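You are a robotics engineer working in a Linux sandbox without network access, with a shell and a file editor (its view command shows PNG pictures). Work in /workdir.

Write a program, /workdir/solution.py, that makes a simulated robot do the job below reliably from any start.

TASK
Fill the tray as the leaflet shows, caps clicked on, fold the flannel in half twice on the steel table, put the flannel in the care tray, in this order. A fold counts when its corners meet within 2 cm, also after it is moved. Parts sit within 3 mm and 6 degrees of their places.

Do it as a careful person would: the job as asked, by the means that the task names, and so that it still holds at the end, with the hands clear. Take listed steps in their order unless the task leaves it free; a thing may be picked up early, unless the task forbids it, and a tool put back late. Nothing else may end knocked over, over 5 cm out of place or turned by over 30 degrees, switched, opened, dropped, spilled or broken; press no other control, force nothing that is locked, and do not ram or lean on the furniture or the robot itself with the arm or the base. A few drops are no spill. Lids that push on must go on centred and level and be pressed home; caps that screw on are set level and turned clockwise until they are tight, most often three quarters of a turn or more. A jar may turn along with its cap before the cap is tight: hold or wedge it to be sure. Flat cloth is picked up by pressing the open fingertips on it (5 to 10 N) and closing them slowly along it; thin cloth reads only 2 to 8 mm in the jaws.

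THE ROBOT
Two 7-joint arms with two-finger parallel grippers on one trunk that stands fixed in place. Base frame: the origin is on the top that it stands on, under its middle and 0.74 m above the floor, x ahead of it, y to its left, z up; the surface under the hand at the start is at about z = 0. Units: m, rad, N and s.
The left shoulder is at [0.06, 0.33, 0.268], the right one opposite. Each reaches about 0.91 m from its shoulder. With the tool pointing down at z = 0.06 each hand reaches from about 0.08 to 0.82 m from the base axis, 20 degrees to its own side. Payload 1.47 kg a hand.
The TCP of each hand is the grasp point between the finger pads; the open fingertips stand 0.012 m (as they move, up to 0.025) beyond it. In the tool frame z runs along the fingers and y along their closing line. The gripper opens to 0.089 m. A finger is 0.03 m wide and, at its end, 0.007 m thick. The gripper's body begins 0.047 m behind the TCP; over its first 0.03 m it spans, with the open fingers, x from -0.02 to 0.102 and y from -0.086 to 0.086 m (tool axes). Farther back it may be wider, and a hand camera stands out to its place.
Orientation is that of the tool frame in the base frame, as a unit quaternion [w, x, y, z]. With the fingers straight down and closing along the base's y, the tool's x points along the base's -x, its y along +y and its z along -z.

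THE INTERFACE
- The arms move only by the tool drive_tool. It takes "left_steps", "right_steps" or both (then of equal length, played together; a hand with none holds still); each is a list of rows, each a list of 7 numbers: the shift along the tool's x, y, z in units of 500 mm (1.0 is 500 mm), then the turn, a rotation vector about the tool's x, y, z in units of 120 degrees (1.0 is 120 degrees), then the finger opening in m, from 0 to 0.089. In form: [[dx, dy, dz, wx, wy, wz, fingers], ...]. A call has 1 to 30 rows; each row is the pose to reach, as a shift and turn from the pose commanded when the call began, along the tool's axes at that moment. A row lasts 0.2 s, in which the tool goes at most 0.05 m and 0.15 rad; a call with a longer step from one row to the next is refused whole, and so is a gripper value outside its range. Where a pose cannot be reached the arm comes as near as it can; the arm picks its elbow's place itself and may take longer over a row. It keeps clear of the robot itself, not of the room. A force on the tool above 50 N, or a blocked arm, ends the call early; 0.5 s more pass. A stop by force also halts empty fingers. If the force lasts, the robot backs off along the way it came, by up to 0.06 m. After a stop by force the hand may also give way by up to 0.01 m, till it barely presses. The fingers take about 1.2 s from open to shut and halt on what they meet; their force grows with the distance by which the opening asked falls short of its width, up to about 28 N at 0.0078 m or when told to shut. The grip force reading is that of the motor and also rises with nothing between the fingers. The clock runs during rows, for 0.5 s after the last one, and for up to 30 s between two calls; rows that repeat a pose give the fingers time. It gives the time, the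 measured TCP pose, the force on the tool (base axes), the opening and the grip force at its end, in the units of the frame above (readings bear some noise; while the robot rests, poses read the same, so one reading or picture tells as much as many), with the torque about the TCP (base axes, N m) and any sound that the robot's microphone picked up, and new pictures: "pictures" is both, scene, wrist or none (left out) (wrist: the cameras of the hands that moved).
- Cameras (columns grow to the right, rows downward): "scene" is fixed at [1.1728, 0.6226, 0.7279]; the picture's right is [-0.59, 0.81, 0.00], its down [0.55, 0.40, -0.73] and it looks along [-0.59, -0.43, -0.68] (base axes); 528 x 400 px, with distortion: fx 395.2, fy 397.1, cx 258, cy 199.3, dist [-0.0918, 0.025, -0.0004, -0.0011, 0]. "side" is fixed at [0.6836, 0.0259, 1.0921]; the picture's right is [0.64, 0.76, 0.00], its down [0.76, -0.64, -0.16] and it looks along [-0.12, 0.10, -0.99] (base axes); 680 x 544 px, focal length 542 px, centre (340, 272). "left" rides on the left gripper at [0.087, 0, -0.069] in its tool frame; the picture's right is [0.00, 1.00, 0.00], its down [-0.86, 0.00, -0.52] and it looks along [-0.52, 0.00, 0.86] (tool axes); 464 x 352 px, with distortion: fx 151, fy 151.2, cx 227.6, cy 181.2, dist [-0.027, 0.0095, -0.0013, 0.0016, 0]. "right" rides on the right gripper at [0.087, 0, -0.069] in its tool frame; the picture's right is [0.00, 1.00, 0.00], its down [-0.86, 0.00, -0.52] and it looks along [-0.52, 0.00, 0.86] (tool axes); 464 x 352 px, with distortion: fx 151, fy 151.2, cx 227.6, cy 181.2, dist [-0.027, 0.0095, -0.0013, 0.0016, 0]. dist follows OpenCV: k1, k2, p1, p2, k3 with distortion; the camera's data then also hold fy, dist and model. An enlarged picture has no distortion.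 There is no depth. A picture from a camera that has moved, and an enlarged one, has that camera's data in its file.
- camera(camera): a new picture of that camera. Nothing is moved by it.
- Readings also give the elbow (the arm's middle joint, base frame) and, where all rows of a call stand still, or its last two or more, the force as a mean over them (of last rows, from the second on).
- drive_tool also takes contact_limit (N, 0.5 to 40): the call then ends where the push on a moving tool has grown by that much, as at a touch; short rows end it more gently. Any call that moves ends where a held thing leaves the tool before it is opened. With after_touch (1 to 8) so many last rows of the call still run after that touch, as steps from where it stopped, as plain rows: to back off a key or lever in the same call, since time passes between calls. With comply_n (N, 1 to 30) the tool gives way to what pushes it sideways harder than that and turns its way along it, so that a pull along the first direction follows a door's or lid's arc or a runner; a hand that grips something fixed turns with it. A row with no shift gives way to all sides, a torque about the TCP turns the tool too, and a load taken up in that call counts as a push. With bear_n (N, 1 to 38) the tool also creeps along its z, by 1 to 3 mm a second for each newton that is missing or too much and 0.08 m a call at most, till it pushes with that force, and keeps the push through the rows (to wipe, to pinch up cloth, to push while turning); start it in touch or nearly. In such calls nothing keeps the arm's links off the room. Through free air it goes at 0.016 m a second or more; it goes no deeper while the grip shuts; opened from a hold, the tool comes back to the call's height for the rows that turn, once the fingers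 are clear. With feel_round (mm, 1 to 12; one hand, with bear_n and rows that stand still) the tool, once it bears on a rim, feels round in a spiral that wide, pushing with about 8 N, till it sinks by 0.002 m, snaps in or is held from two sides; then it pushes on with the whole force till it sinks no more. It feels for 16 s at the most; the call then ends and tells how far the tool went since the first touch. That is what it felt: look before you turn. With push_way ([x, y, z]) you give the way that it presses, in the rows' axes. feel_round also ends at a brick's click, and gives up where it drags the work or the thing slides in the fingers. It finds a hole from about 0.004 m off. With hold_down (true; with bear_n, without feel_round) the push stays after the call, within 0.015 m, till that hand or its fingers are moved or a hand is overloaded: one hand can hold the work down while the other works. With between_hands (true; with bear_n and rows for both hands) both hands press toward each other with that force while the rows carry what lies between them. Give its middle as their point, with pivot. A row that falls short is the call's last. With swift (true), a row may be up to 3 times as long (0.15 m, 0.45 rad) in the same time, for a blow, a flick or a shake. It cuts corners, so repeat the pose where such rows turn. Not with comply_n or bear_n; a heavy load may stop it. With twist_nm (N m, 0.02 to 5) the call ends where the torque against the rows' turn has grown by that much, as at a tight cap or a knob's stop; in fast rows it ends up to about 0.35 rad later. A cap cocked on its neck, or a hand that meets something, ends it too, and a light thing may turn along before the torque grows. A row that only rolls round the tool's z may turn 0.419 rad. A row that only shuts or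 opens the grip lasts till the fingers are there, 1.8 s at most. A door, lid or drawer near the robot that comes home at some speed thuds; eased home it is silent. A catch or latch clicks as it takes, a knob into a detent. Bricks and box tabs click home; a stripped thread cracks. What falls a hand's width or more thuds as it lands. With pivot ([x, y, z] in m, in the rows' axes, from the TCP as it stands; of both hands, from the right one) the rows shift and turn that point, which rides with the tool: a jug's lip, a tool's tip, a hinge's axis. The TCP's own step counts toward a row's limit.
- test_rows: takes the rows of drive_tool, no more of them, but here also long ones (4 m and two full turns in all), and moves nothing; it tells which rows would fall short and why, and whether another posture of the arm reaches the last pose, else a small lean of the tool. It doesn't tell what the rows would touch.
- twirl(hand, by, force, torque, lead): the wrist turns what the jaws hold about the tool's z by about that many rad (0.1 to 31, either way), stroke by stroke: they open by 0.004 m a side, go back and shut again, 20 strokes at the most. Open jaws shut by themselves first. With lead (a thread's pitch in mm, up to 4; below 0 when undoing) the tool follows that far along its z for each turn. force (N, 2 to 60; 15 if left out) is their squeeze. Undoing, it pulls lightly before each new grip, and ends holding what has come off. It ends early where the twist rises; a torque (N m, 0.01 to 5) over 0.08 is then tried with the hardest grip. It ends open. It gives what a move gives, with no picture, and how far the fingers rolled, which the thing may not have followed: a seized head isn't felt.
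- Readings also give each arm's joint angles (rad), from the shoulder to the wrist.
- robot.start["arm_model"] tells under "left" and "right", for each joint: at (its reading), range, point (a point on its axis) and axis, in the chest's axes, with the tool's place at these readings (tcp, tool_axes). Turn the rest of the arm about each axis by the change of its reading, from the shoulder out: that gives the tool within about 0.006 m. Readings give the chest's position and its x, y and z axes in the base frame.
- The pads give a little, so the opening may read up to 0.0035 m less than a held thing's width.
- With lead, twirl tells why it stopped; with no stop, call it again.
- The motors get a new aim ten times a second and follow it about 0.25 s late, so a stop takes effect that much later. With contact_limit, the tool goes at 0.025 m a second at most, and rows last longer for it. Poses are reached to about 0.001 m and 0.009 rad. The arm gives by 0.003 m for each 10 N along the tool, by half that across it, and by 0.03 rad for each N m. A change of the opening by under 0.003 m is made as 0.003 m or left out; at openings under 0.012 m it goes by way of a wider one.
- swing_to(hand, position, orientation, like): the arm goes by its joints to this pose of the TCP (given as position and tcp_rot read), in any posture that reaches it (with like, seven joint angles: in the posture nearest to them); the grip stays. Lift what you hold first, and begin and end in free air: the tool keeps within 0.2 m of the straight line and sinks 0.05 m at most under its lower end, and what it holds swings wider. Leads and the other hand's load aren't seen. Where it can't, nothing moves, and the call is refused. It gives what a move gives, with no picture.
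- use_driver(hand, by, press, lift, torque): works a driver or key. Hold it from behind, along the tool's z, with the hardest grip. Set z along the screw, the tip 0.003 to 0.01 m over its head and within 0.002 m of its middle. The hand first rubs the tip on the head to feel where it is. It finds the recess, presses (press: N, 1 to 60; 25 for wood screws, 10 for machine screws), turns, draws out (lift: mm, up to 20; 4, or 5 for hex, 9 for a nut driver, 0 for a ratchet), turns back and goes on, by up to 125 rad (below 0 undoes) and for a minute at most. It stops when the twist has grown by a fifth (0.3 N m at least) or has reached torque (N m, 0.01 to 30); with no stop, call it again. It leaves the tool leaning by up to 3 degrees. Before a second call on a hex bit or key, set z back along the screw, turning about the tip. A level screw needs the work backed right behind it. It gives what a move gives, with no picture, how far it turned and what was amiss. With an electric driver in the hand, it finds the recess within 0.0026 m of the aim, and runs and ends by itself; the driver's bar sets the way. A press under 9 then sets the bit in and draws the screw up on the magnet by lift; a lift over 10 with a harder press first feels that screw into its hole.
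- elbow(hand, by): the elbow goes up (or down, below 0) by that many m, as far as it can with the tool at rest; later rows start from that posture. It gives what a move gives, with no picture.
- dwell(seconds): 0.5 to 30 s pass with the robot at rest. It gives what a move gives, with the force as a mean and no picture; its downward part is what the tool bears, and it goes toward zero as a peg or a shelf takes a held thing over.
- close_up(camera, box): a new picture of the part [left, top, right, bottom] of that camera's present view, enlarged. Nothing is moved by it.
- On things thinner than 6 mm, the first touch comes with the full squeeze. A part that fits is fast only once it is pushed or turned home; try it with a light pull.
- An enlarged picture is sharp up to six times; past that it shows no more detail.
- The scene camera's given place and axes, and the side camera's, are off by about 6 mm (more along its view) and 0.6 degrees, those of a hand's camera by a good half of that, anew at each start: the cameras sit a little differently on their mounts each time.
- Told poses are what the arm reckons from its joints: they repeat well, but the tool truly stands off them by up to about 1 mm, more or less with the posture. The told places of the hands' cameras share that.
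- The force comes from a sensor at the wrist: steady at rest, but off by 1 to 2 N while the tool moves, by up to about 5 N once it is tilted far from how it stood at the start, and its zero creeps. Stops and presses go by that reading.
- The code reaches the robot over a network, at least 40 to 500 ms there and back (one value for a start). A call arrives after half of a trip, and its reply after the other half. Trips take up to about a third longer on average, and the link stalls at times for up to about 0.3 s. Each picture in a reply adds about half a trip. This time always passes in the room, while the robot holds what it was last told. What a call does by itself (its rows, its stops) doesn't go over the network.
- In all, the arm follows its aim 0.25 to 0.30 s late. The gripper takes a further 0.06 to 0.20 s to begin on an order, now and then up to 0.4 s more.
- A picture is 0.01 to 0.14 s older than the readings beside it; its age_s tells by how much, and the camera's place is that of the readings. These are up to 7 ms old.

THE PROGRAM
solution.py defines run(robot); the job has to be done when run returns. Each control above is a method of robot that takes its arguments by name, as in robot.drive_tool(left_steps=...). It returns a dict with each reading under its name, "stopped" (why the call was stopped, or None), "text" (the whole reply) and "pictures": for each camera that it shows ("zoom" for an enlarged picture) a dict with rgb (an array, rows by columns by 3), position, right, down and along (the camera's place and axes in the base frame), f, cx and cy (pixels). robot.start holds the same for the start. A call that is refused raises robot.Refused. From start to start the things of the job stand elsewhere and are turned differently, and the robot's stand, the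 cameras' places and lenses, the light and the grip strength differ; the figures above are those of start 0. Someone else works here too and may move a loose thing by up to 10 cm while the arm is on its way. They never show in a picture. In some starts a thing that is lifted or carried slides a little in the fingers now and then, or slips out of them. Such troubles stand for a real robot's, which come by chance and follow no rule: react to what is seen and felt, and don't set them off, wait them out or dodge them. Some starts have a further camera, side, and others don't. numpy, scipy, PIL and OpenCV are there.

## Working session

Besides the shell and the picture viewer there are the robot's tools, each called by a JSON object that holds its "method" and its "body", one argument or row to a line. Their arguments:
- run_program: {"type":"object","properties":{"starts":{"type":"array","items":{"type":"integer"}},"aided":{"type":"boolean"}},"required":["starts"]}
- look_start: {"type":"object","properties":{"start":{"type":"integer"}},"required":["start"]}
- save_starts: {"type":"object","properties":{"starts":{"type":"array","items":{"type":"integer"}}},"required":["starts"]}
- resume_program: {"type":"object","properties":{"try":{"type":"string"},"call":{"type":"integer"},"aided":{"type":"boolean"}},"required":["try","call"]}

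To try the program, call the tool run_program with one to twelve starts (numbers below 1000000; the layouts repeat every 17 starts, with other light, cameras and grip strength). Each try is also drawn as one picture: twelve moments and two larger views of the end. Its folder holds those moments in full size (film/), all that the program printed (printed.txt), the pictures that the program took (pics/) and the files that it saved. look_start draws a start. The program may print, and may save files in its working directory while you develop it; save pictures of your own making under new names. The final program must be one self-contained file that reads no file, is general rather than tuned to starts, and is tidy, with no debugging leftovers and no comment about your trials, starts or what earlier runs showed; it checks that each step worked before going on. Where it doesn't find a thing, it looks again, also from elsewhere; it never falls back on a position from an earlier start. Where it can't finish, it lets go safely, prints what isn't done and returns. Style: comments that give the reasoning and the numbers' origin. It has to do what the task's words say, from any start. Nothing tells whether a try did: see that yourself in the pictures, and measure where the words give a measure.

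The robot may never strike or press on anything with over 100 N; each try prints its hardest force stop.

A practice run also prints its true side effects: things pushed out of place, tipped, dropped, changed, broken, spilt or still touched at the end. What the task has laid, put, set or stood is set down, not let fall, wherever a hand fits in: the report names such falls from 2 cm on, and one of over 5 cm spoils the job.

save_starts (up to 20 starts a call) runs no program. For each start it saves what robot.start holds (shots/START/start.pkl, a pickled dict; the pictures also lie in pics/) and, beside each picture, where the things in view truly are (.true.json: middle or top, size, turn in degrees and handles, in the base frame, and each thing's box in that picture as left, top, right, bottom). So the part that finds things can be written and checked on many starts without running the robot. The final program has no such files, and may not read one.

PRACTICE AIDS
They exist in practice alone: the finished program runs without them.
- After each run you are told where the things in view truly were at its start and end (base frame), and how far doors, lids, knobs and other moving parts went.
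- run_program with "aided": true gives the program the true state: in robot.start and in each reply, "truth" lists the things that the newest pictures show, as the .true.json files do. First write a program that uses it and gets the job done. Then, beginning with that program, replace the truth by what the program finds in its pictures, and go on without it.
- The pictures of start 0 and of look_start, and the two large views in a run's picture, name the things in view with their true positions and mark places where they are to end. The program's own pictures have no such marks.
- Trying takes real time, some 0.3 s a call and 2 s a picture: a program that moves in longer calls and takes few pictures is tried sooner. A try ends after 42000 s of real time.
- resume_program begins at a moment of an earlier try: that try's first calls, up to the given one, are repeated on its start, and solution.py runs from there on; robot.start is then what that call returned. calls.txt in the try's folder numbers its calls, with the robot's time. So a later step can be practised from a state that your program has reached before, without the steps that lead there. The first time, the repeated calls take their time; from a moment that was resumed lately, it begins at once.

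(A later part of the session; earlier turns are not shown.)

```bash
cd /workdir; cat w/src/f_tray.py
```

```text
# ---------------------------------------------------------------- filling the tray

WRIST_TURN = rad(160)  # the last joint turns 175 degrees each way
SQUEEZE = 0.008  # asking this much under a width gives the whole grip force
PAD = 0.015  # half a finger's width
TIGHT = -0.003  # the hand's model is this much too big
STEEPEST, FLATTEST = rad(-25), rad(76)  # beyond these pitches the camera or the wrist meets the table


@dataclass
class Stance:
    """A pose of the left hand at a part; the hand comes down aside of it by that vector."""
    position: np.ndarray
    yaw: float
    pitch: float
    merit: float = 0.0
    opening: float = KEEP
    room: float = 0.0
    aside: np.ndarray = field(default_factory=lambda: np.zeros(3))

    def pose(self, shift=0.0, opening=KEEP):
        return [*(self.position + shift), self.yaw, self.pitch, 0, opening]


def stances_round(point, in_tool, pitch, turns=span(WRIST_TURN, rad(5))):
    """The stances, all round, that bring a point of the tool frame to this point."""
    return [Stance(point - tool_axes(yaw, pitch) @ in_tool, yaw, pitch, -0.01 * abs(pitch))
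            for yaw in azimuth("left", point) + turns]


class Filler:
    """Puts the bottles in their sockets and the caps on the bottles, with the left hand."""

    def __init__(self, arms, eyes, scene, pilot, scout):
        self.arms, self.eyes, self.scene, self.pilot, self.scout = arms, eyes, scene, pilot, scout
        self.hold = None  # the held part, with its base and axis in the tool frame

    def fill(self):
        """Bottles first, then caps.  After a setback the others go first, which also makes room."""
        scene = self.scene
        # Working outward, the camera looks over sockets that are still empty.
        outward = way(scene.tray.yaw) @ way(azimuth("left", scene.tray.socket("white")))
        setbacks = dict.fromkeys(sorted(PARTS, key=lambda part: outward * SOCKET_X[part.colour]), 0)
        upset = False
        while setbacks:
            part = min(setbacks, key=lambda part: (part.kind, setbacks[part]))
            if setbacks[part] > 4:
                raise Trouble(f"the {part} could not be placed")
            try:
                if upset:
                    self.free_hand()
                    self.scout.sort_out(self.scout.find_tray())
                    upset = False
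                self.bring(part, again=setbacks[part] > 0)
                del setbacks[part]
            except Trouble as trouble:
                print(f"Setback with the {part}: {trouble}")
                setbacks[part] += 1
                upset = True

    def bring(self, part, again):
        scene, name = self.scene, str(part)
        self.arms.heard.clear()
        if not (again and self.is_home(part)):
            if again or name not in scene.loose or not scene.loose[name].upright:
                self.scout.search(part)
            # What has fallen may need nudges, a move to a roomy place and up to two quarter turns.
            for _ in range(7):
                if again and self.plan_grasp(scene.loose[name]).room < TIGHT:
                    self.nudge(name)
                elif scene.loose[name].upright:
                    break
                else:
                    self.pick(name)
                    self.set_down()
                self.scout.search(part)
            else:
                raise Trouble("it will not stand up in the clear")
            self.pick(name)
            self.insert(part)
            if not self.is_home(part, self.arms.pose("left")[3:5]):
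                raise Trouble("it is not in its place")
        scene.loose.pop(name, None)
        scene.placed.append(part)

    def choose(self, part, stances, openings, ignore=(), mind_cloth=True):
        """The best of these stances at a part, with the best of these openings."""
        others = self.scene.others(part, *ignore)
        foot, now = circle(part.base, part.radius)[0][::4], self.arms.pose("left")[3]
        options = []
        for stance in stances:
            axes, toward = tool_axes(stance.yaw, stance.pitch), azimuth("left", stance.position)
            yaw = nearest_turn(stance.yaw, toward)
            if abs(yaw - toward) > WRIST_TURN or not all(reachable("left", stance.position + z * UP, axes) for z in (0, 0.12)):
                continue
            screened = hidden(foot, stance.position + axes @ CAMERA_AT + 0.03 * UP, others).mean()
            for opening in openings:
                room = self.scene.room(stance.position + hand_points(opening) @ axes.T, others, mind_cloth)
                # Room counts up to 12 mm; a wide opening, a clear view and a short turn count for less.
                merit = (stance.merit + min(room, 0.012) + 0.4 * opening - 0.004 * screened
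                         - 0.0005 * (abs(yaw - now) + abs(yaw - toward)))
                options.append((merit - (room < 0), replace(stance, yaw=yaw, opening=opening, room=room)))
        if not options:
            raise Trouble("its place is out of reach")
        return best(options)[1]

    def plan_grasp(self, part):
        """How to take a part; the pads are to hold it in the way that it will be put down."""
        scene, tip = self.scene, tip_length(2 * part.radius)
        openings = 2 * (part.radius + np.array([0.011, 0.007, 0.004]))
        # A bottle is taken high enough for the fingertips to stay over the deck, a cap just over its rim.
        grip = DECK_Z - SEAT_Z + 0.009 if part.kind == "bottle" else 0.004
        stances = []
        if part.upright:
            for pitch in rad([0, 10, 20, 30]):
                # A leaning finger has a lower corner, and the part is taken toward that corner.
                on_tips = np.array([-PAD * np.sin(pitch), 0, tip])
                stances += stances_round(part.base + (grip + 0.009 * np.sin(pitch)) * UP, on_tips, pitch)
        else:
            # Pitching the hand up turns whatever points to the camera's side upward.  Only a
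            # grasp that leans the other way leaves enough pitch for a quarter turn.
            lying = part.axis[2] > -0.7
            length, depth = (part.height / 2, part.radius) if lying else (part.radius, part.height / 2)
            yaws = heading(part.axis) + rad(np.add.outer([0, 180], [-8, 0, 8])) if lying else span(np.pi, rad(10))
            for yaw in yaws.ravel():
                forward = not lying or way(yaw) @ part.axis[:2] > 0
                for pitch in rad([-20, -15, 0, 15, 30]):
                    point = part.middle + at_height((max(grip, PAD + 0.002) - length) * forward * way(yaw),
                                                    0.0015 + PAD * abs(np.sin(pitch)) - depth)
                    skew = abs(across(way(yaw)) @ part.axis[:2])
                    stances.append(Stance(point - tip * tool_axes(yaw, pitch)[:, 2], yaw, pitch,
                                          0.015 * (forward and pitch < 0) - 0.03 * skew - 0.002 * abs(pitch)))
        on_table = part.upright and part.base[2] < 0.003
        stance = self.choose(part, stances, openings, mind_cloth=on_table)
        cloth = scene.cloth.data[scene.cloth.query_ball_point(part.base[:2], 0.06)]
        if stance.room < 0 and on_table and len(cloth):
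            # The flannel's edge lies over it: reach in under that from the side, with the pads' edges.
            away = at_height(unit(part.base[:2] - cloth.mean(0)), 0)
            stances = [replace(stance, position=stance.position + 0.006 * away, aside=0.035 * away)
                       for stance in stances if abs(way(stance.yaw) @ away[:2]) > 0.98]
            stance = self.choose(part, stances, openings[1:], mind_cloth=False)
        return stance

    def nudge(self, name):
        """Drag a part, with the fingertips astride it, from where they cannot get round it."""
        scene, part = self.scene, self.scene.loose[name]
        core = at_height(np.linspace(part.base, part.top, 3), max(part.middle[2], 0.02))
        shift = max(at_height(0.04 * way(span(np.pi, rad(15))), 0), key=lambda shift: sum(
            scene.room(core + share * shift, scene.others(part)) for share in (0.3, 0.6, 1)))
        crown = part.middle + (part.radius if abs(part.axis[2]) < 0.7 else part.height / 2) * UP
        stances = [replace(stance, merit=stance.merit + 0.005 * abs(way(stance.yaw) @ part.axis[:2]))
                   for pitch in rad([0, -15, 15, 30])
                   for stance in stances_round(crown, np.array([0, 0, tip_length(0)]), pitch)]
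        stance = self.choose(part, stances, [part.radius], mind_cloth=False)
        if stance.room < TIGHT - 0.01:
            raise Trouble("there is no room for the hand")
        self.pilot.travel("left", stance.pose(0.015 * UP, stance.opening))
        self.sink(0.025, 3)
        self.sink(0.001, 4)
        self.arms.to("left", stance.position + shift, step=0.005, contact_limit=8)
        scene.loose[name] = part.moved((self.arms.position("left") - stance.position) * [1, 1, 0])

    def confirm(self, part, *rivals):
        """Look at the part under the hand once more, for it may have been moved."""
        view = self.eyes.close([part.base, part.top], 0.03)
        seen = self.scout.recognise([part, *rivals], [view], 0.014, turns=() if abs(part.axis[2]) > 0.7 else [UP])
        if seen is None or seen.axis @ part.axis < 0:
            raise Trouble("it is not as it was seen")
        self.scene.loose[str(part)] = seen
        return seen

    def pick(self, name):
        arms, scene = self.arms, self.scene
        for _ in range(3):
            part = scene.loose[name]
            stance = self.plan_grasp(part)
            if stance.room < TIGHT:
                raise Trouble("there is no room for the hand")
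            # The fingertips wait over the tallest loose thing.
            tallest = max(DECK_Z, *(max(other.top[2], other.base[2], 2 * other.radius) for other in scene.loose.values()))
            hover = stance.aside + max(tallest + 0.04 - stance.position[2], 0.02) * UP
            self.pilot.travel("left", stance.pose(hover, stance.opening), then=[stance.pose()])
            seen = self.confirm(part, part.flipped())
            if np.linalg.norm(seen.middle - part.middle) < 0.005:
                break
        else:
            raise Trouble("it does not keep still")
        stance.position = stance.position + seen.middle - part.middle
        arms.move({"left": [stance.pose(shift) for shift in (hover, stance.aside, 0)]}, step=0.005, contact_limit=6)
        if np.linalg.norm(arms.position("left") - stance.position) > 0.004:
            raise Trouble("the hand met something")
        part, seen = seen, self.confirm(seen)
        shift = seen.middle - part.middle
        if abs(shift[:2] @ across(way(stance.yaw))) > 0.006:
            raise Trouble("it has moved")
        if np.linalg.norm(shift) > 0.002:
            arms.move({"left": [stance.pose(shift)]}, step=0.005, contact_limit=6)
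        arms.fingers(["left"], 2 * part.radius - SQUEEZE)
        axes = arms.axes("left")
        # The pads bring the part to their middle.
        self.hold = replace(part, base=(seen.base - arms.position("left")) @ axes * [1, 0, 1],
                            axis=unit(seen.axis @ axes * [1, 0, 1]))
        del scene.loose[name]
        if not self.holding():
            raise Trouble("the fingers did not get it")
        if stance.aside.any():
            arms.move({"left": [stance.pose(stance.aside + 0.002 * UP)]}, step=0.01)

    def holding(self):
        return self.hold is not None and abs(self.arms.width("left") - 2 * self.hold.radius) < 0.005

    def carried(self):
        axes = self.arms.axes("left")
        return replace(self.hold, base=self.arms.position("left") + axes @ self.hold.base, axis=axes @ self.hold.axis)

    def upright_pitch(self):
        """The pitch at which the held part stands upright."""
        return np.arctan2(self.hold.axis[0], -self.hold.axis[2])

    def carry(self, stance, rise):
        """Take the held part to this height over a stance, slowly and no higher than the things on the way ask."""
        ends = [circle(end, self.hold.radius, self.hold.axis)[0][::4] for end in (self.hold.base, self.hold.top)]
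        body = np.concatenate([hand_points(2 * self.hold.radius), *ends])
        swept = np.concatenate([at_height(pose, 0) + body @ tool_axes(*pose[3:6]).T
                                for pose in self.arms.rows({"left": [stance.pose()]}, 0.01)["left"]])
        over = next((z for z in np.arange(self.arms.position("left")[2] + 0.015, 0.2, 0.01)
                     if self.scene.room(swept + (z - 0.01) * UP, self.scene.others()) > 0.012), 0.2)
        if abs(stance.pitch - self.arms.pose("left")[4]) > rad(10):
            over = max(over, TRAVEL_Z + 0.03)
        self.pilot.travel("left", stance.pose(rise * UP), over, [stance.pose()], step=0.03)

    def check_hold(self, *points):
        """See how the part sits in the fingers now; it can slide and tip between the pads."""
        part, position, axes = self.carried(), self.arms.position("left"), self.arms.axes("left")
        view = self.eyes.close([part.base, part.top, *points], 0.035)
        match, seen = part.slid(view, 0.006, [self.scene.tray], axes)
        if match < 0.32:
            match, seen = best([(match, seen), part.slid(view, 0.016, [self.scene.tray], axes)])
        if match < 0.24 or not self.holding():
            raise Trouble("it is not to be seen in the fingers")
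        self.hold = replace(seen, base=(seen.base - position) @ axes, axis=seen.axis @ axes)
        return view

    def sink(self, depth, force, step=0.002):
        """Straight down by up to this depth, till the push reaches the force."""
        return self.arms.to("left", z=self.arms.position("left")[2] - depth, step=step, contact_limit=force)

    def let_go(self, opening):
        self.arms.fingers(["left"], opening)
        self.hold = None
        self.arms.to("left", z=self.arms.position("left")[2] + 0.03, step=0.015)

    def insert(self, part):
        """Bring the held part into its socket or onto its bottle's neck, and let go once it is down."""
        arms, scene = self.arms, self.scene
        bottle = Part(part.colour, "bottle")
        depth = DECK_Z - SEAT_Z if part.kind == "bottle" else bottle.height - SIZES[part.colour][3]
        # A cap that is on its neck rests 3 mm high till it is pressed.
        slack = depth / 2 if part.kind == "bottle" else 0.0048
        for _ in range(4):
            seat = scene.seat(part)
            stances = stances_round(seat.base, self.hold.base, self.upright_pitch())
            stance = self.choose(seat, stances, [2 * part.radius + 0.01], [bottle], mind_cloth=False)
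            if stance.room < TIGHT:
                raise Trouble("there is no room for the hand")
            self.carry(stance, depth + 0.02)
            view = self.check_hold(scene.tray.socket(part.colour))
            held = self.carried()
            if not self.scout.follow_tray(view, [held]):
                self.scout.find_tray()
                continue
            if held.axis[2] < np.cos(rad(2.5)):
                continue
            # Socket and neck leave about 1 mm of play, so both ends are taken from the same picture.
            screens = [held, *scene.others(bottle)]
            mouth = (sight(view, scene.tray.ring(part.colour), screens) if part.kind == "bottle"
                     else scene.seat(bottle).sight(view, [scene.tray, *screens]))
            goal = scene.seat(part).base + fit([mouth], 0.003)[0]
            for _ in range(2):
                target = arms.position("left") + goal + (depth + 0.003) * UP - self.carried().base
                arms.to("left", target, target[2], step=0.02)
            self.sink(depth + 0.005, 4)
            if self.carried().base[2] - goal[2] > slack:
                arms.call("drive_tool", left_steps=[[0, 0, 0, 0, 0, 0, arms.opening["left"]]] * 5, bear_n=8,
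                          feel_round=4, push_way=(-UP @ arms.axes("left")).tolist())
                self.sink(max(self.carried().base[2] - goal[2], 0) + 0.001, 4)
            if self.holding() and self.carried().base[2] - goal[2] < slack:
                return self.let_go(stance.opening)
        raise Trouble("it does not go in")

    def is_home(self, part, turn=None):
        """Whether the part is seen in its place and, if it is a cap, is or gets clicked on."""
        scene = self.scene
        seat = scene.seat(part)
        # From straight above, a ring would pass for a bottle's shoulder.
        pose = self.scout.station(seat.base[:2] + 0.09 * across(way(scene.tray.yaw)), TRAVEL_Z + 0.01)
        if turn is not None:
            pose = [*self.arms.position("left")[:2], TRAVEL_Z + 0.01, *turn, 0, KEEP]
        self.pilot.travel("left", pose)
        view = self.eyes.close(seat.middle, 0.09)
        self.scout.follow_tray(view, [seat])
        screens = [scene.tray, *scene.others(part, Part(part.colour, "bottle"))]
        match, seen = scene.seat(part).fitted([view], 0.004, screens, np.eye(3))
        top = view.sample(view.colours[part.colour if part.kind == "cap" else "white"], circle(seen.top, 0.004)[0])
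        if match.mean() < 0.28 or min(seen.tint([view], screens), top.mean()) < 0.3:
            return False
        return part.kind == "bottle" or "snap" in self.arms.heard or self.press(scene.seat(part))

    def press(self, cap):
        """Press a cap home with the shut fingertips, for between the pads it would only slide."""
        arms = self.arms
        stances = [stance for pitch in rad([0, 10, 20]) for stance in
                   stances_round(cap.top, np.array([-PAD * (pitch > 0), 0, tip_length(0)]), pitch)]
        stance = self.choose(cap, stances, [0.0], [Part(cap.colour, "bottle")], mind_cloth=False)
        arms.fingers(["left"], 0)
        self.pilot.travel("left", stance.pose(0.008 * UP))
        for force in (33, 40, 40, 0):
            self.sink(0.02, 3)
            proud = arms.position("left")[2] - stance.position[2]
            # A bare neck is 8 mm lower than a cap.  The arm gives by 12 mm under 40 N.
            if proud > -0.004 and force:
                self.sink(0.02, force)
            arms.move({"left": [stance.pose(0.008 * UP)]}, step=0.02)
            if proud < -0.004 or "snap" in arms.heard:
                return proud > -0.004
        if proud > 0.002:
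            raise Trouble("it does not click")
        return True

    def set_down(self):
        """Put the held part on a roomy spot of the table, as nearly upright as the hand can turn it."""
        arms, scene = self.arms, self.scene
        arms.to("left", z=max(arms.position("left")[2], TRAVEL_Z + 0.02), step=0.03)
        self.check_hold()
        part = self.hold
        pitches = nearest_turn(self.upright_pitch() + rad(np.array([0, -90, 90, 180])), 0)
        # A part that is let go at a lean of 8 degrees rights itself.
        pitch = next(np.clip(pitch, STEEPEST, FLATTEST) for pitch in pitches if STEEPEST < pitch < FLATTEST + rad(8))
        lean = abs(np.cos(pitch - self.upright_pitch()))
        height = lean * part.height / 2 + (1 - lean) * part.radius
        # From the side, the wrist keeps its usual bend however far the hand is pitched.
        turns, stances = rad(np.array([-120, -100, -80, 80, 100, 120])), []
        for distance, turn in grid(np.arange(0.34, 0.7, 0.03), rad(np.arange(-70, 40, 4))):
            xy = SHOULDER["left"][:2] + distance * way(turn)
            if (scene.table.to_own(xy)[1] > 0.09 and scene.leaflet.to_own(xy)[1] < -0.08 and not scene.ground(xy)
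                    and scene.room(at_height([xy], 0.02), scene.others()) > 0.055):
                for stance in stances_round(at_height(xy, height + 0.003), part.middle, pitch, turns):
                    stances.append(replace(stance, merit=-0.02 * abs(distance - 0.5)))
        stance = self.choose(self.carried(), stances, [2 * part.radius + 0.016])
        if stance.room < TIGHT:
            raise Trouble("there is no room to put it down")
        self.carry(stance, 0.015)
        self.check_hold()
        self.sink(self.carried().middle[2] - height + 0.003, 3)
        scene.loose[str(part)] = self.carried()
        self.let_go(stance.opening)

    def free_hand(self):
        """After a setback, put down what the hand still holds."""
        arms = self.arms
        if self.holding():
            self.set_down()
        else:
            self.let_go(min(max(arms.opening["left"], arms.width("left") + 0.01), WIDE))
        arms.to("left", z=max(arms.position("left")[2], TRAVEL_Z))
        arms.fingers(["left"], WIDE)
```

```bash
cd /workdir; cat w/dev.py w/build.py w/x3.py; cat w/fl.sh w/fk.sh w/lg.sh; cat w/dry.py; cat w/d11.py
```

```text
import pickle,traceback,builtins
np.set_printoptions(precision=3,suppress=True,linewidth=250)
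LOG=open('log.txt','w'); DATA=[]; TRUTH={}; ST={'n':0,'tag':[],'arms':None,'shots':0}
def log(*a): LOG.write(f"[{ST['n']} {ST['arms'].now['t'] if ST['arms'] else 0:.0f}] "+' '.join(str(x) for x in a)+'\n'); LOG.flush()
def print(*a): log('PRINT',*a); builtins.print(*[str(x)[:150] for x in a])
NAME={('orange','bottle'):'antiseptic spray bottle',('blue','bottle'):'mouth drops bottle',('white','bottle'):'wound gel jar',('yellow','bottle'):'wound powder shaker',('red','bottle'):'swab tube'}
def tname(p): return NAME.get((p.colour,p.kind),str(p))
mm=lambda x:np.round(np.array(x)*1e3).astype(int).tolist()
_call=Arms.call
def call(self,control,**kw):
    ST['arms']=self; ST['n']+=1
    if self.now['t']>CAP: raise RuntimeError('time cap')
    try: r=_call(self,control,**kw)
    except Refusal as e: log('REFUSED',control,str(e)[:150]); raise
    for t in r.get('truth') or []:
        o=TRUTH.get(t['name'])
        if o and 'centre' in t and t['name'] not in('flannel',ST.get('cur')) and np.linalg.norm(np.array(t['centre'])-o['centre'])>.004: log('   MOVED',t['name'],o['centre'],t['centre'])
        TRUTH[t['name']]=t
    st=r.get('stopped')
    if (st and 'as much as was asked' not in st) or r.get('heard') or control=='swing_to' or 'feel_round' in kw: log('   ',ST['tag'][-1:],control,'feel'*('feel_round' in kw),st and st[:150],r.get('heard',''))
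    if 'short' in r.get('text',''): log('   SHORT',ST['tag'][-1:],[l[:200] for l in r['text'].splitlines() if 'short' in l][:1])
    return r
Arms.call=call
_view=Eyes.view
def view(self,picture):
    v=_view(self,picture)
    if picture['rgb'] is not self.arms.robot.start['pictures']['left']['rgb']:
        DATA.append(dict(n=ST['n'],tag='/'.join(ST['tag']),cur=ST.get('cur'),pic=dict(picture,rgb=cv2.imencode('.png',picture['rgb'])[1]),tool=v.tool,mount=self.mount,truth=dict(TRUTH)))
    return v
Eyes.view=view
def wrap(cls,name,after=None,before=None):
    f=getattr(cls,name)
    def g(s,*a,**k):
        ST['tag'].append(name)
        try:
            before and before(s,*a); o=f(s,*a,**k); after and after(s,o,*a); return o
        finally: ST['tag'].pop()
    setattr(cls,name,g)
def err(p):
    t=TRUTH.get(tname(p)); return mm(p.middle-t['centre']) if t else '?'
def cloth(scene):
    t=TRUTH.get('flannel')
    return (mm(scene.table.to_own(t['own_corners'])),t['lies_open'],t['top_z']) if t else ''
def shot(s,tag,C,r=.2):
    if not SHOTS: return
    c=s.arms.robot.start['pictures']['scene']; d=np.array(C)-c['position']; z=d@c['along']; x=np.array([d@c['right'],d@c['down']])/z*c['f']+[c['cx'],c['cy']]; h=min(r/z*c['f'],199)*np.array([1.32,1]); x=np.clip(x,h,np.array([528,400])-h)
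    p=s.arms.call('close_up',camera='scene',box=np.r_[x-h,x+h].astype(int).tolist())['pictures']['zoom']; cv2.imwrite(f"v_{ST['shots']:02d}_{tag}.png",p['rgb'][...,::-1]); ST['shots']+=1; log(' shot',tag,*cloth(s.scene))
SHOTS=True; CAP=1000
def dump(s):
    sc=s.scene; fr=lambda f:(f.xy,f.yaw)
    pickle.dump(dict(table=fr(sc.table),tray=fr(sc.tray),leaflet=fr(sc.leaflet),mount=s.eyes.mount,xy=getattr(s,'xy',None),tried=getattr(s,'tried',[]),opening=s.arms.opening,placed=[str(p) for p in sc.placed],
        start={k:(v if k!='pictures' else {c:dict(p,rgb=np.zeros((1,1,3))+0*np.zeros(1) if 0 else p['rgb'].shape) for c,p in v.items()}) for k,v in s.arms.robot.start.items() if k not in('truth','text')},now={k:v for k,v in s.arms.now.items() if k not in('truth','text','pictures','arm_model')}),open(f"state_{ST['n']}.pkl",'wb'))
for n in('survey','calibrate','find_tray','search'): wrap(Scout,n)
for n in('pick','insert','set_down','nudge'): wrap(Filler,n,before=lambda s,*a,n=n:n in('set_down','nudge') and log(' ',n))
wrap(Scout,'sort_out',lambda s,o,*a:log('sort_out',{k:err(p) for k,p in s.scene.loose.items() if not p.upright or err(p)=='?' or np.abs(err(p)).max()>4},'missing',[str(p) for p in PARTS if str(p) not in s.scene.loose and str(p) not in map(str,s.scene.placed)]))
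wrap(Scout,'inspect',lambda s,o,p:log('  inspect',p,err(p),'->',o and (o.axis,err(o))))
wrap(Scout,'take_stock',lambda s,o:log('stock table',s.scene.table,'tray',mm(s.scene.tray.xy-TRUTH['care tray']['centre'][:2]) if TRUTH else '','mount',s.eyes.mount*1e3))
wrap(Filler,'bring',lambda s,o,p,*a:log('placed',p,err(s.scene.seat(p))),lambda s,p,*a:ST.update(cur=tname(p)))
wrap(Filler,'confirm',lambda s,o,p,*a:err(o)!='?' and np.abs(err(o)).max()>2 and log('  confirm',p,err(o)))
wrap(Filler,'check_hold',lambda s,o,*a:log('  hold',err(s.carried()),'tilt',np.degrees(np.arccos(s.carried().axis[2])).round(1)))
wrap(Filler,'is_home',lambda s,o,p,*a:o or log('  not home',p))
wrap(Filler,'press',lambda s,o,p:log('  press',o))
wrap(Folder,'look',lambda s,o,f:(log('look',f,o.whole,'sides',mm(o.sides(s.scene.table.yaw)),'at',mm(s.scene.table.to_own(o.corners(s.scene.table.yaw))),'blunt',mm(cdist(o.corners(s.scene.table.yaw),o.points).min(1)),'truth',*cloth(s.scene),gaps(s)),dump(s)),lambda s,f:dump(s))
wrap(Folder,'choose_tips',lambda s,o,sh:log(' tips',{h:(mm(s.scene.table.to_own(xy)),round(np.degrees(a-s.scene.table.yaw))) for h,(xy,a) in o.items()}))
wrap(Folder,'from_above',lambda s,o,xy,a:log(' above',mm(s.scene.table.to_own(o[0])),round(np.degrees(o[1]-s.scene.table.yaw))))
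wrap(Folder,'take',lambda s,o,p,*a:log(' take',ST['tag'][-2:-1],{h:(s.arms.width(h),mm(s.scene.table.to_own(s.arms.position(h))),s.arms.now[h+'_force'][2]) for h in p}))
def gaps(s):
    "corner offsets from the bottom corner, in the frame (outward, aside) of the stack or the table"
    t=TRUTH.get('flannel')
    if not t: return ''
    k=s.scene.table.to_own(t['own_corners'])
    if cdist(k[:,:2],k[:,:2]).max()<.08:
        o=unit(k[:,:2].mean(0)-s.scene.table.to_own(t['centre'])[:2]); o=way(nearest_turn(heading(o)-np.pi/4,0)); o=way(nearest_turn(s.scene.tray.yaw-s.scene.table.yaw if s.scene.ground(t['centre'][:2]) else 0,heading(o),np.pi/2))
        k=k[ST['order']][[2,1,0,3]] if 'order' in ST else k[np.argsort(k[:,2])]; d=k[1:]-k[0]
        return f"STACK {mm(np.c_[d[:,:2]@o,d[:,:2]@across(o),d[:,2]])} max {mm(cdist(k[:,:2],k[:,:2]).max())} base {mm(k[0])}"
    if 'order' in ST and t['lies_open']<.6: k=k[ST['order']]; return f"STRIP {mm(np.array([k[0]-k[3],k[1]-k[2]])*[-1,-1,1])} base {mm(k[2])}"
    return ''
def order(s):
    if 'flannel' in TRUTH: c=s.scene.table.to_own(TRUTH['flannel']['own_corners'])[:,:2]; ST['order']=np.roll(np.argmax((c-c.mean(0))@SQUARE.T,0),2)
wrap(Folder,'lay',lambda s,o,ps,z:(shot(s,'laid',[*np.mean([p.spot for p in ps.values()],0),0],.2 if len(ps)>1 else .15),log(' RES',ST['tag'][-2:-1],gaps(s))),
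     lambda s,ps,z:(log(' lay',{h:(s.arms.width(h),mm(s.scene.table.to_own(s.arms.position(h)))) for h in ps}),len(ps)==1 and shot(s,'over',s.arms.position('left')*[1,1,0],.15)))
wrap(Folder,'put_back',before=lambda s:(log(' put_back',list(s.taken),[s.arms.width(h) for h in HANDS]),shot(s,'setback',[*s.site().xy,.1],.3)))
wrap(Folder,'corner',lambda s,o,e,*a:log(' corner',mm(s.scene.table.to_own(e)),'->',mm(s.scene.table.to_own(o))))
wrap(Folder,'first_fold',before=lambda s,*a:order(s))
for n in('spread','first_fold','second_fold','stow'): wrap(Folder,n,before=lambda s,*a,n=n:log(n))
_run=run
def run(robot):
    for t in robot.start.get('truth') or []: TRUTH[t['name']]=t
    try: globals().get('setup',lambda r:0)(robot); _run(robot)
    except Exception: print('CRASH',traceback.format_exc()[-140:]); log(traceback.format_exc())
    finally: log('END'); pickle.dump(DATA,open('data.pkl','wb'))
import sys,glob
src=''.join(open(f).read() for f in sorted(glob.glob('/workdir/w/src/*.py')))
for d in sys.argv[1:]: src+='\n\n'+open(f'/workdir/w/{d}.py').read()
open('/workdir/solution.py','w').write(src); compile(src,'s','exec'); print(len(src.splitlines()),'lines')
CAP=430
def xkey(robot): f=robot.start['pictures']['scene']['f']+1e3*robot.start['left_position'][0]; return list(XK).index(min(XK,key=lambda s:abs(XK[s]-f)))
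LAY=[(.03,0),(.014,.008),(.015,-.012)]
def geometry(f):
    c=f.look(2).corners(f.scene.table.yaw); return c,unit(c[0]+c[3]-c[1]-c[2])
def xmove(f):
    c,out=geometry(f); aside=across(out); log('MOVE',P['along'],P['lay3']); z=P['lay3'][0]
    p,path,_=f.plan_stow(c[0],out); f.hover({'left':p},{'left':path[:3]}); p,path,_=f.plan_stow(f.corner(c[0],out,aside),out)
    drawn=-way(f.scene.table.yaw); end=f.site().to_base([-.06,-.07])+.022*drawn+(.075-P['along'])*across(drawn)
    l=Pinch(end,nearest_turn(heading(across(drawn)),p.yaw),.064,-drawn,P['lay3'][1],LOOSE)
    path=path[:2]+[level(end-b*drawn,h-FLOOR_Z,l.yaw) for b,h in ((.12,.18),*DRAPE[1:])]+[l.holding(z)]
    f.take({'left':p},{'left':path},10,.006); f.arms.move({'left':path[1:]},.025); f.lay({'left':l},z); f.xy=f.site().to_base([-.06,-.07])
def xroll(f,z,back):
    c,out=geometry(f); k=np.array(TRUTH['flannel']['own_corners'])[ST['order']][:,:2]; d=(k[1]+k[2]-k[0]-k[3])@out/2; d=np.copysign(np.clip(abs(d),.006,.014),d)
    xy=(c[1]+c[2])/2+back*out-d/2*out; yaw=nearest_turn(heading(across(out)),azimuth('left',xy)); log('ROLL',z,back,mm(d))
    f.pilot.travel('left',level(xy,.09,yaw),HOVER_Z); f.arms.fingers(['left'],0); f.arms.move({'left':[level(xy,z+.025,yaw)]},.01); f.arms.move({'left':[level(xy+d*out,z+.025,yaw)]*3},.004)
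    shot(f,'roll',[*xy,0],.13); log('  force',f.arms.now['left_force']); f.rise(['left']); shot(f,'rolled',[*xy,0],.13); log(' RES roll',gaps(f))
def _run(robot):
    i=xkey(robot); arms,scene=Arms(robot),Scene(); eyes,pilot=Eyes(arms),Pilot(arms,scene); scout=Scout(arms,eyes,scene,pilot); ST['arms']=arms; f=Folder(arms,eyes,scene,pilot,scout)
    P.update(thick2=[0,.005][i%2],lay2=[(.029,0),(.016,-.012)][i//2%2],along=[.045,.07][(i+i//4)%2]); log('VAR',i,P)
    arms.move({"left": [[KEEP, KEEP, SURVEY_Z + 0.02, KEEP, KEEP, KEEP, WIDE]],"right": [[KEEP, KEEP, ASIDE["right"][2], KEEP, KEEP, KEEP, KEEP]]})
    arms.move({"right": [ASIDE["right"]]}); scout.take_stock(); f.xy=(scene.cloth.mins+scene.cloth.maxes)/2
    try:
        for _ in range(5):
            try:
                sh=f.look(0); log('ready',f.is_ready(sh,0))
                if f.is_ready(sh,0): break
                f.spread(sh)
            except Trouble as t: print('setback',t); f.put_back()
        else: return
        assert f.first_fold(sh); sh=f.look(1); log('ready',f.is_ready(sh,1)); assert f.second_fold(sh)
        xroll(f,[.026,.03,.022][i%3],[.025,.035][i//6])
        for j in range(3):
            P['lay3']=LAY[(i+j)%3]
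            if arms.now['t']<330: xmove(f)
        P['lay3']=LAY[(i+i//3)%3]; log('STOW',P); assert f.stow(f.look(2)); log('stowed',f.is_stowed(f.look(2)))
    except Trouble as t: print('trouble',t); f.put_back()
# usage: fl.sh RUN START [n]
sed -n '/ look /,$p' /workdir/runs/$1_start$2/log.txt | sed 's/np.float64//g; s/, /,/g; s/; the commanded pose.*//; s/the held thing left the tool/LEFT-TOOL/; s/ blunt/ b/; s/ sides//; s/stopped in row//; s/drive_tool//' | grep -v "PRINT Setback with the flannel: *[0-9]\| above " | tr -d "'" | cut -c1-${W:-215} | head -${3:-40}
# usage: fk.sh PDROP layout...
p=$1; shift; printf "%s\n" "$@" | xargs -P2 -I{} sh -c "OMP_NUM_THREADS=1 timeout 500 python3 /workdir/w/fake.py {} {} $p > /tmp/fk_{}.txt 2>&1"; for k in "$@"; do uniq /tmp/fk_$k.txt | tail -${N:-12} | cut -c1-170; done
grep -v "close_up None\|camera None\|the force on the tool changed by as much\|^rings\|^twist True" $1 | sed 's/np.float64//g' | cut -c1-${2:-170}
import sys,os; sys.path.insert(0,'/workdir/w'); os.chdir('/tmp/dry')
import dat
g={'__name__':'__main__'}; exec(compile(open('/workdir/solution.py').read(),'sol','exec'),g); dat.lib=lambda *a:g
import fake
r=fake.Fake(int(sys.argv[1]),0,0); r.start.pop('truth',None); g['SHOTS']=False; fake.cloth(r,len(sys.argv)>2); g['run'](r)
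from dat import *
g=lib(); globals().update({k:v for k,v in g.items() if k!='__name__'})
def L(s,run='011'): return pickle.load(open(f'/workdir/runs/{run}_start{s}/data.pkl','rb'))
def V(d): return View(dict(d['pic'],rgb=cv2.imdecode(d['pic']['rgb'],1)),d['tool'],d['mount'])
def ttray(d): t=d['truth']['care tray']; return Tray(np.array(t['centre'][:2]),rad(t['yaw']))
def draw(im,v,pts,c=(255,0,255)):
    for u in v.project(pts): cv2.circle(im,tuple(np.clip(u,-99,999).astype(int)),0,c,-1)
    return im
```

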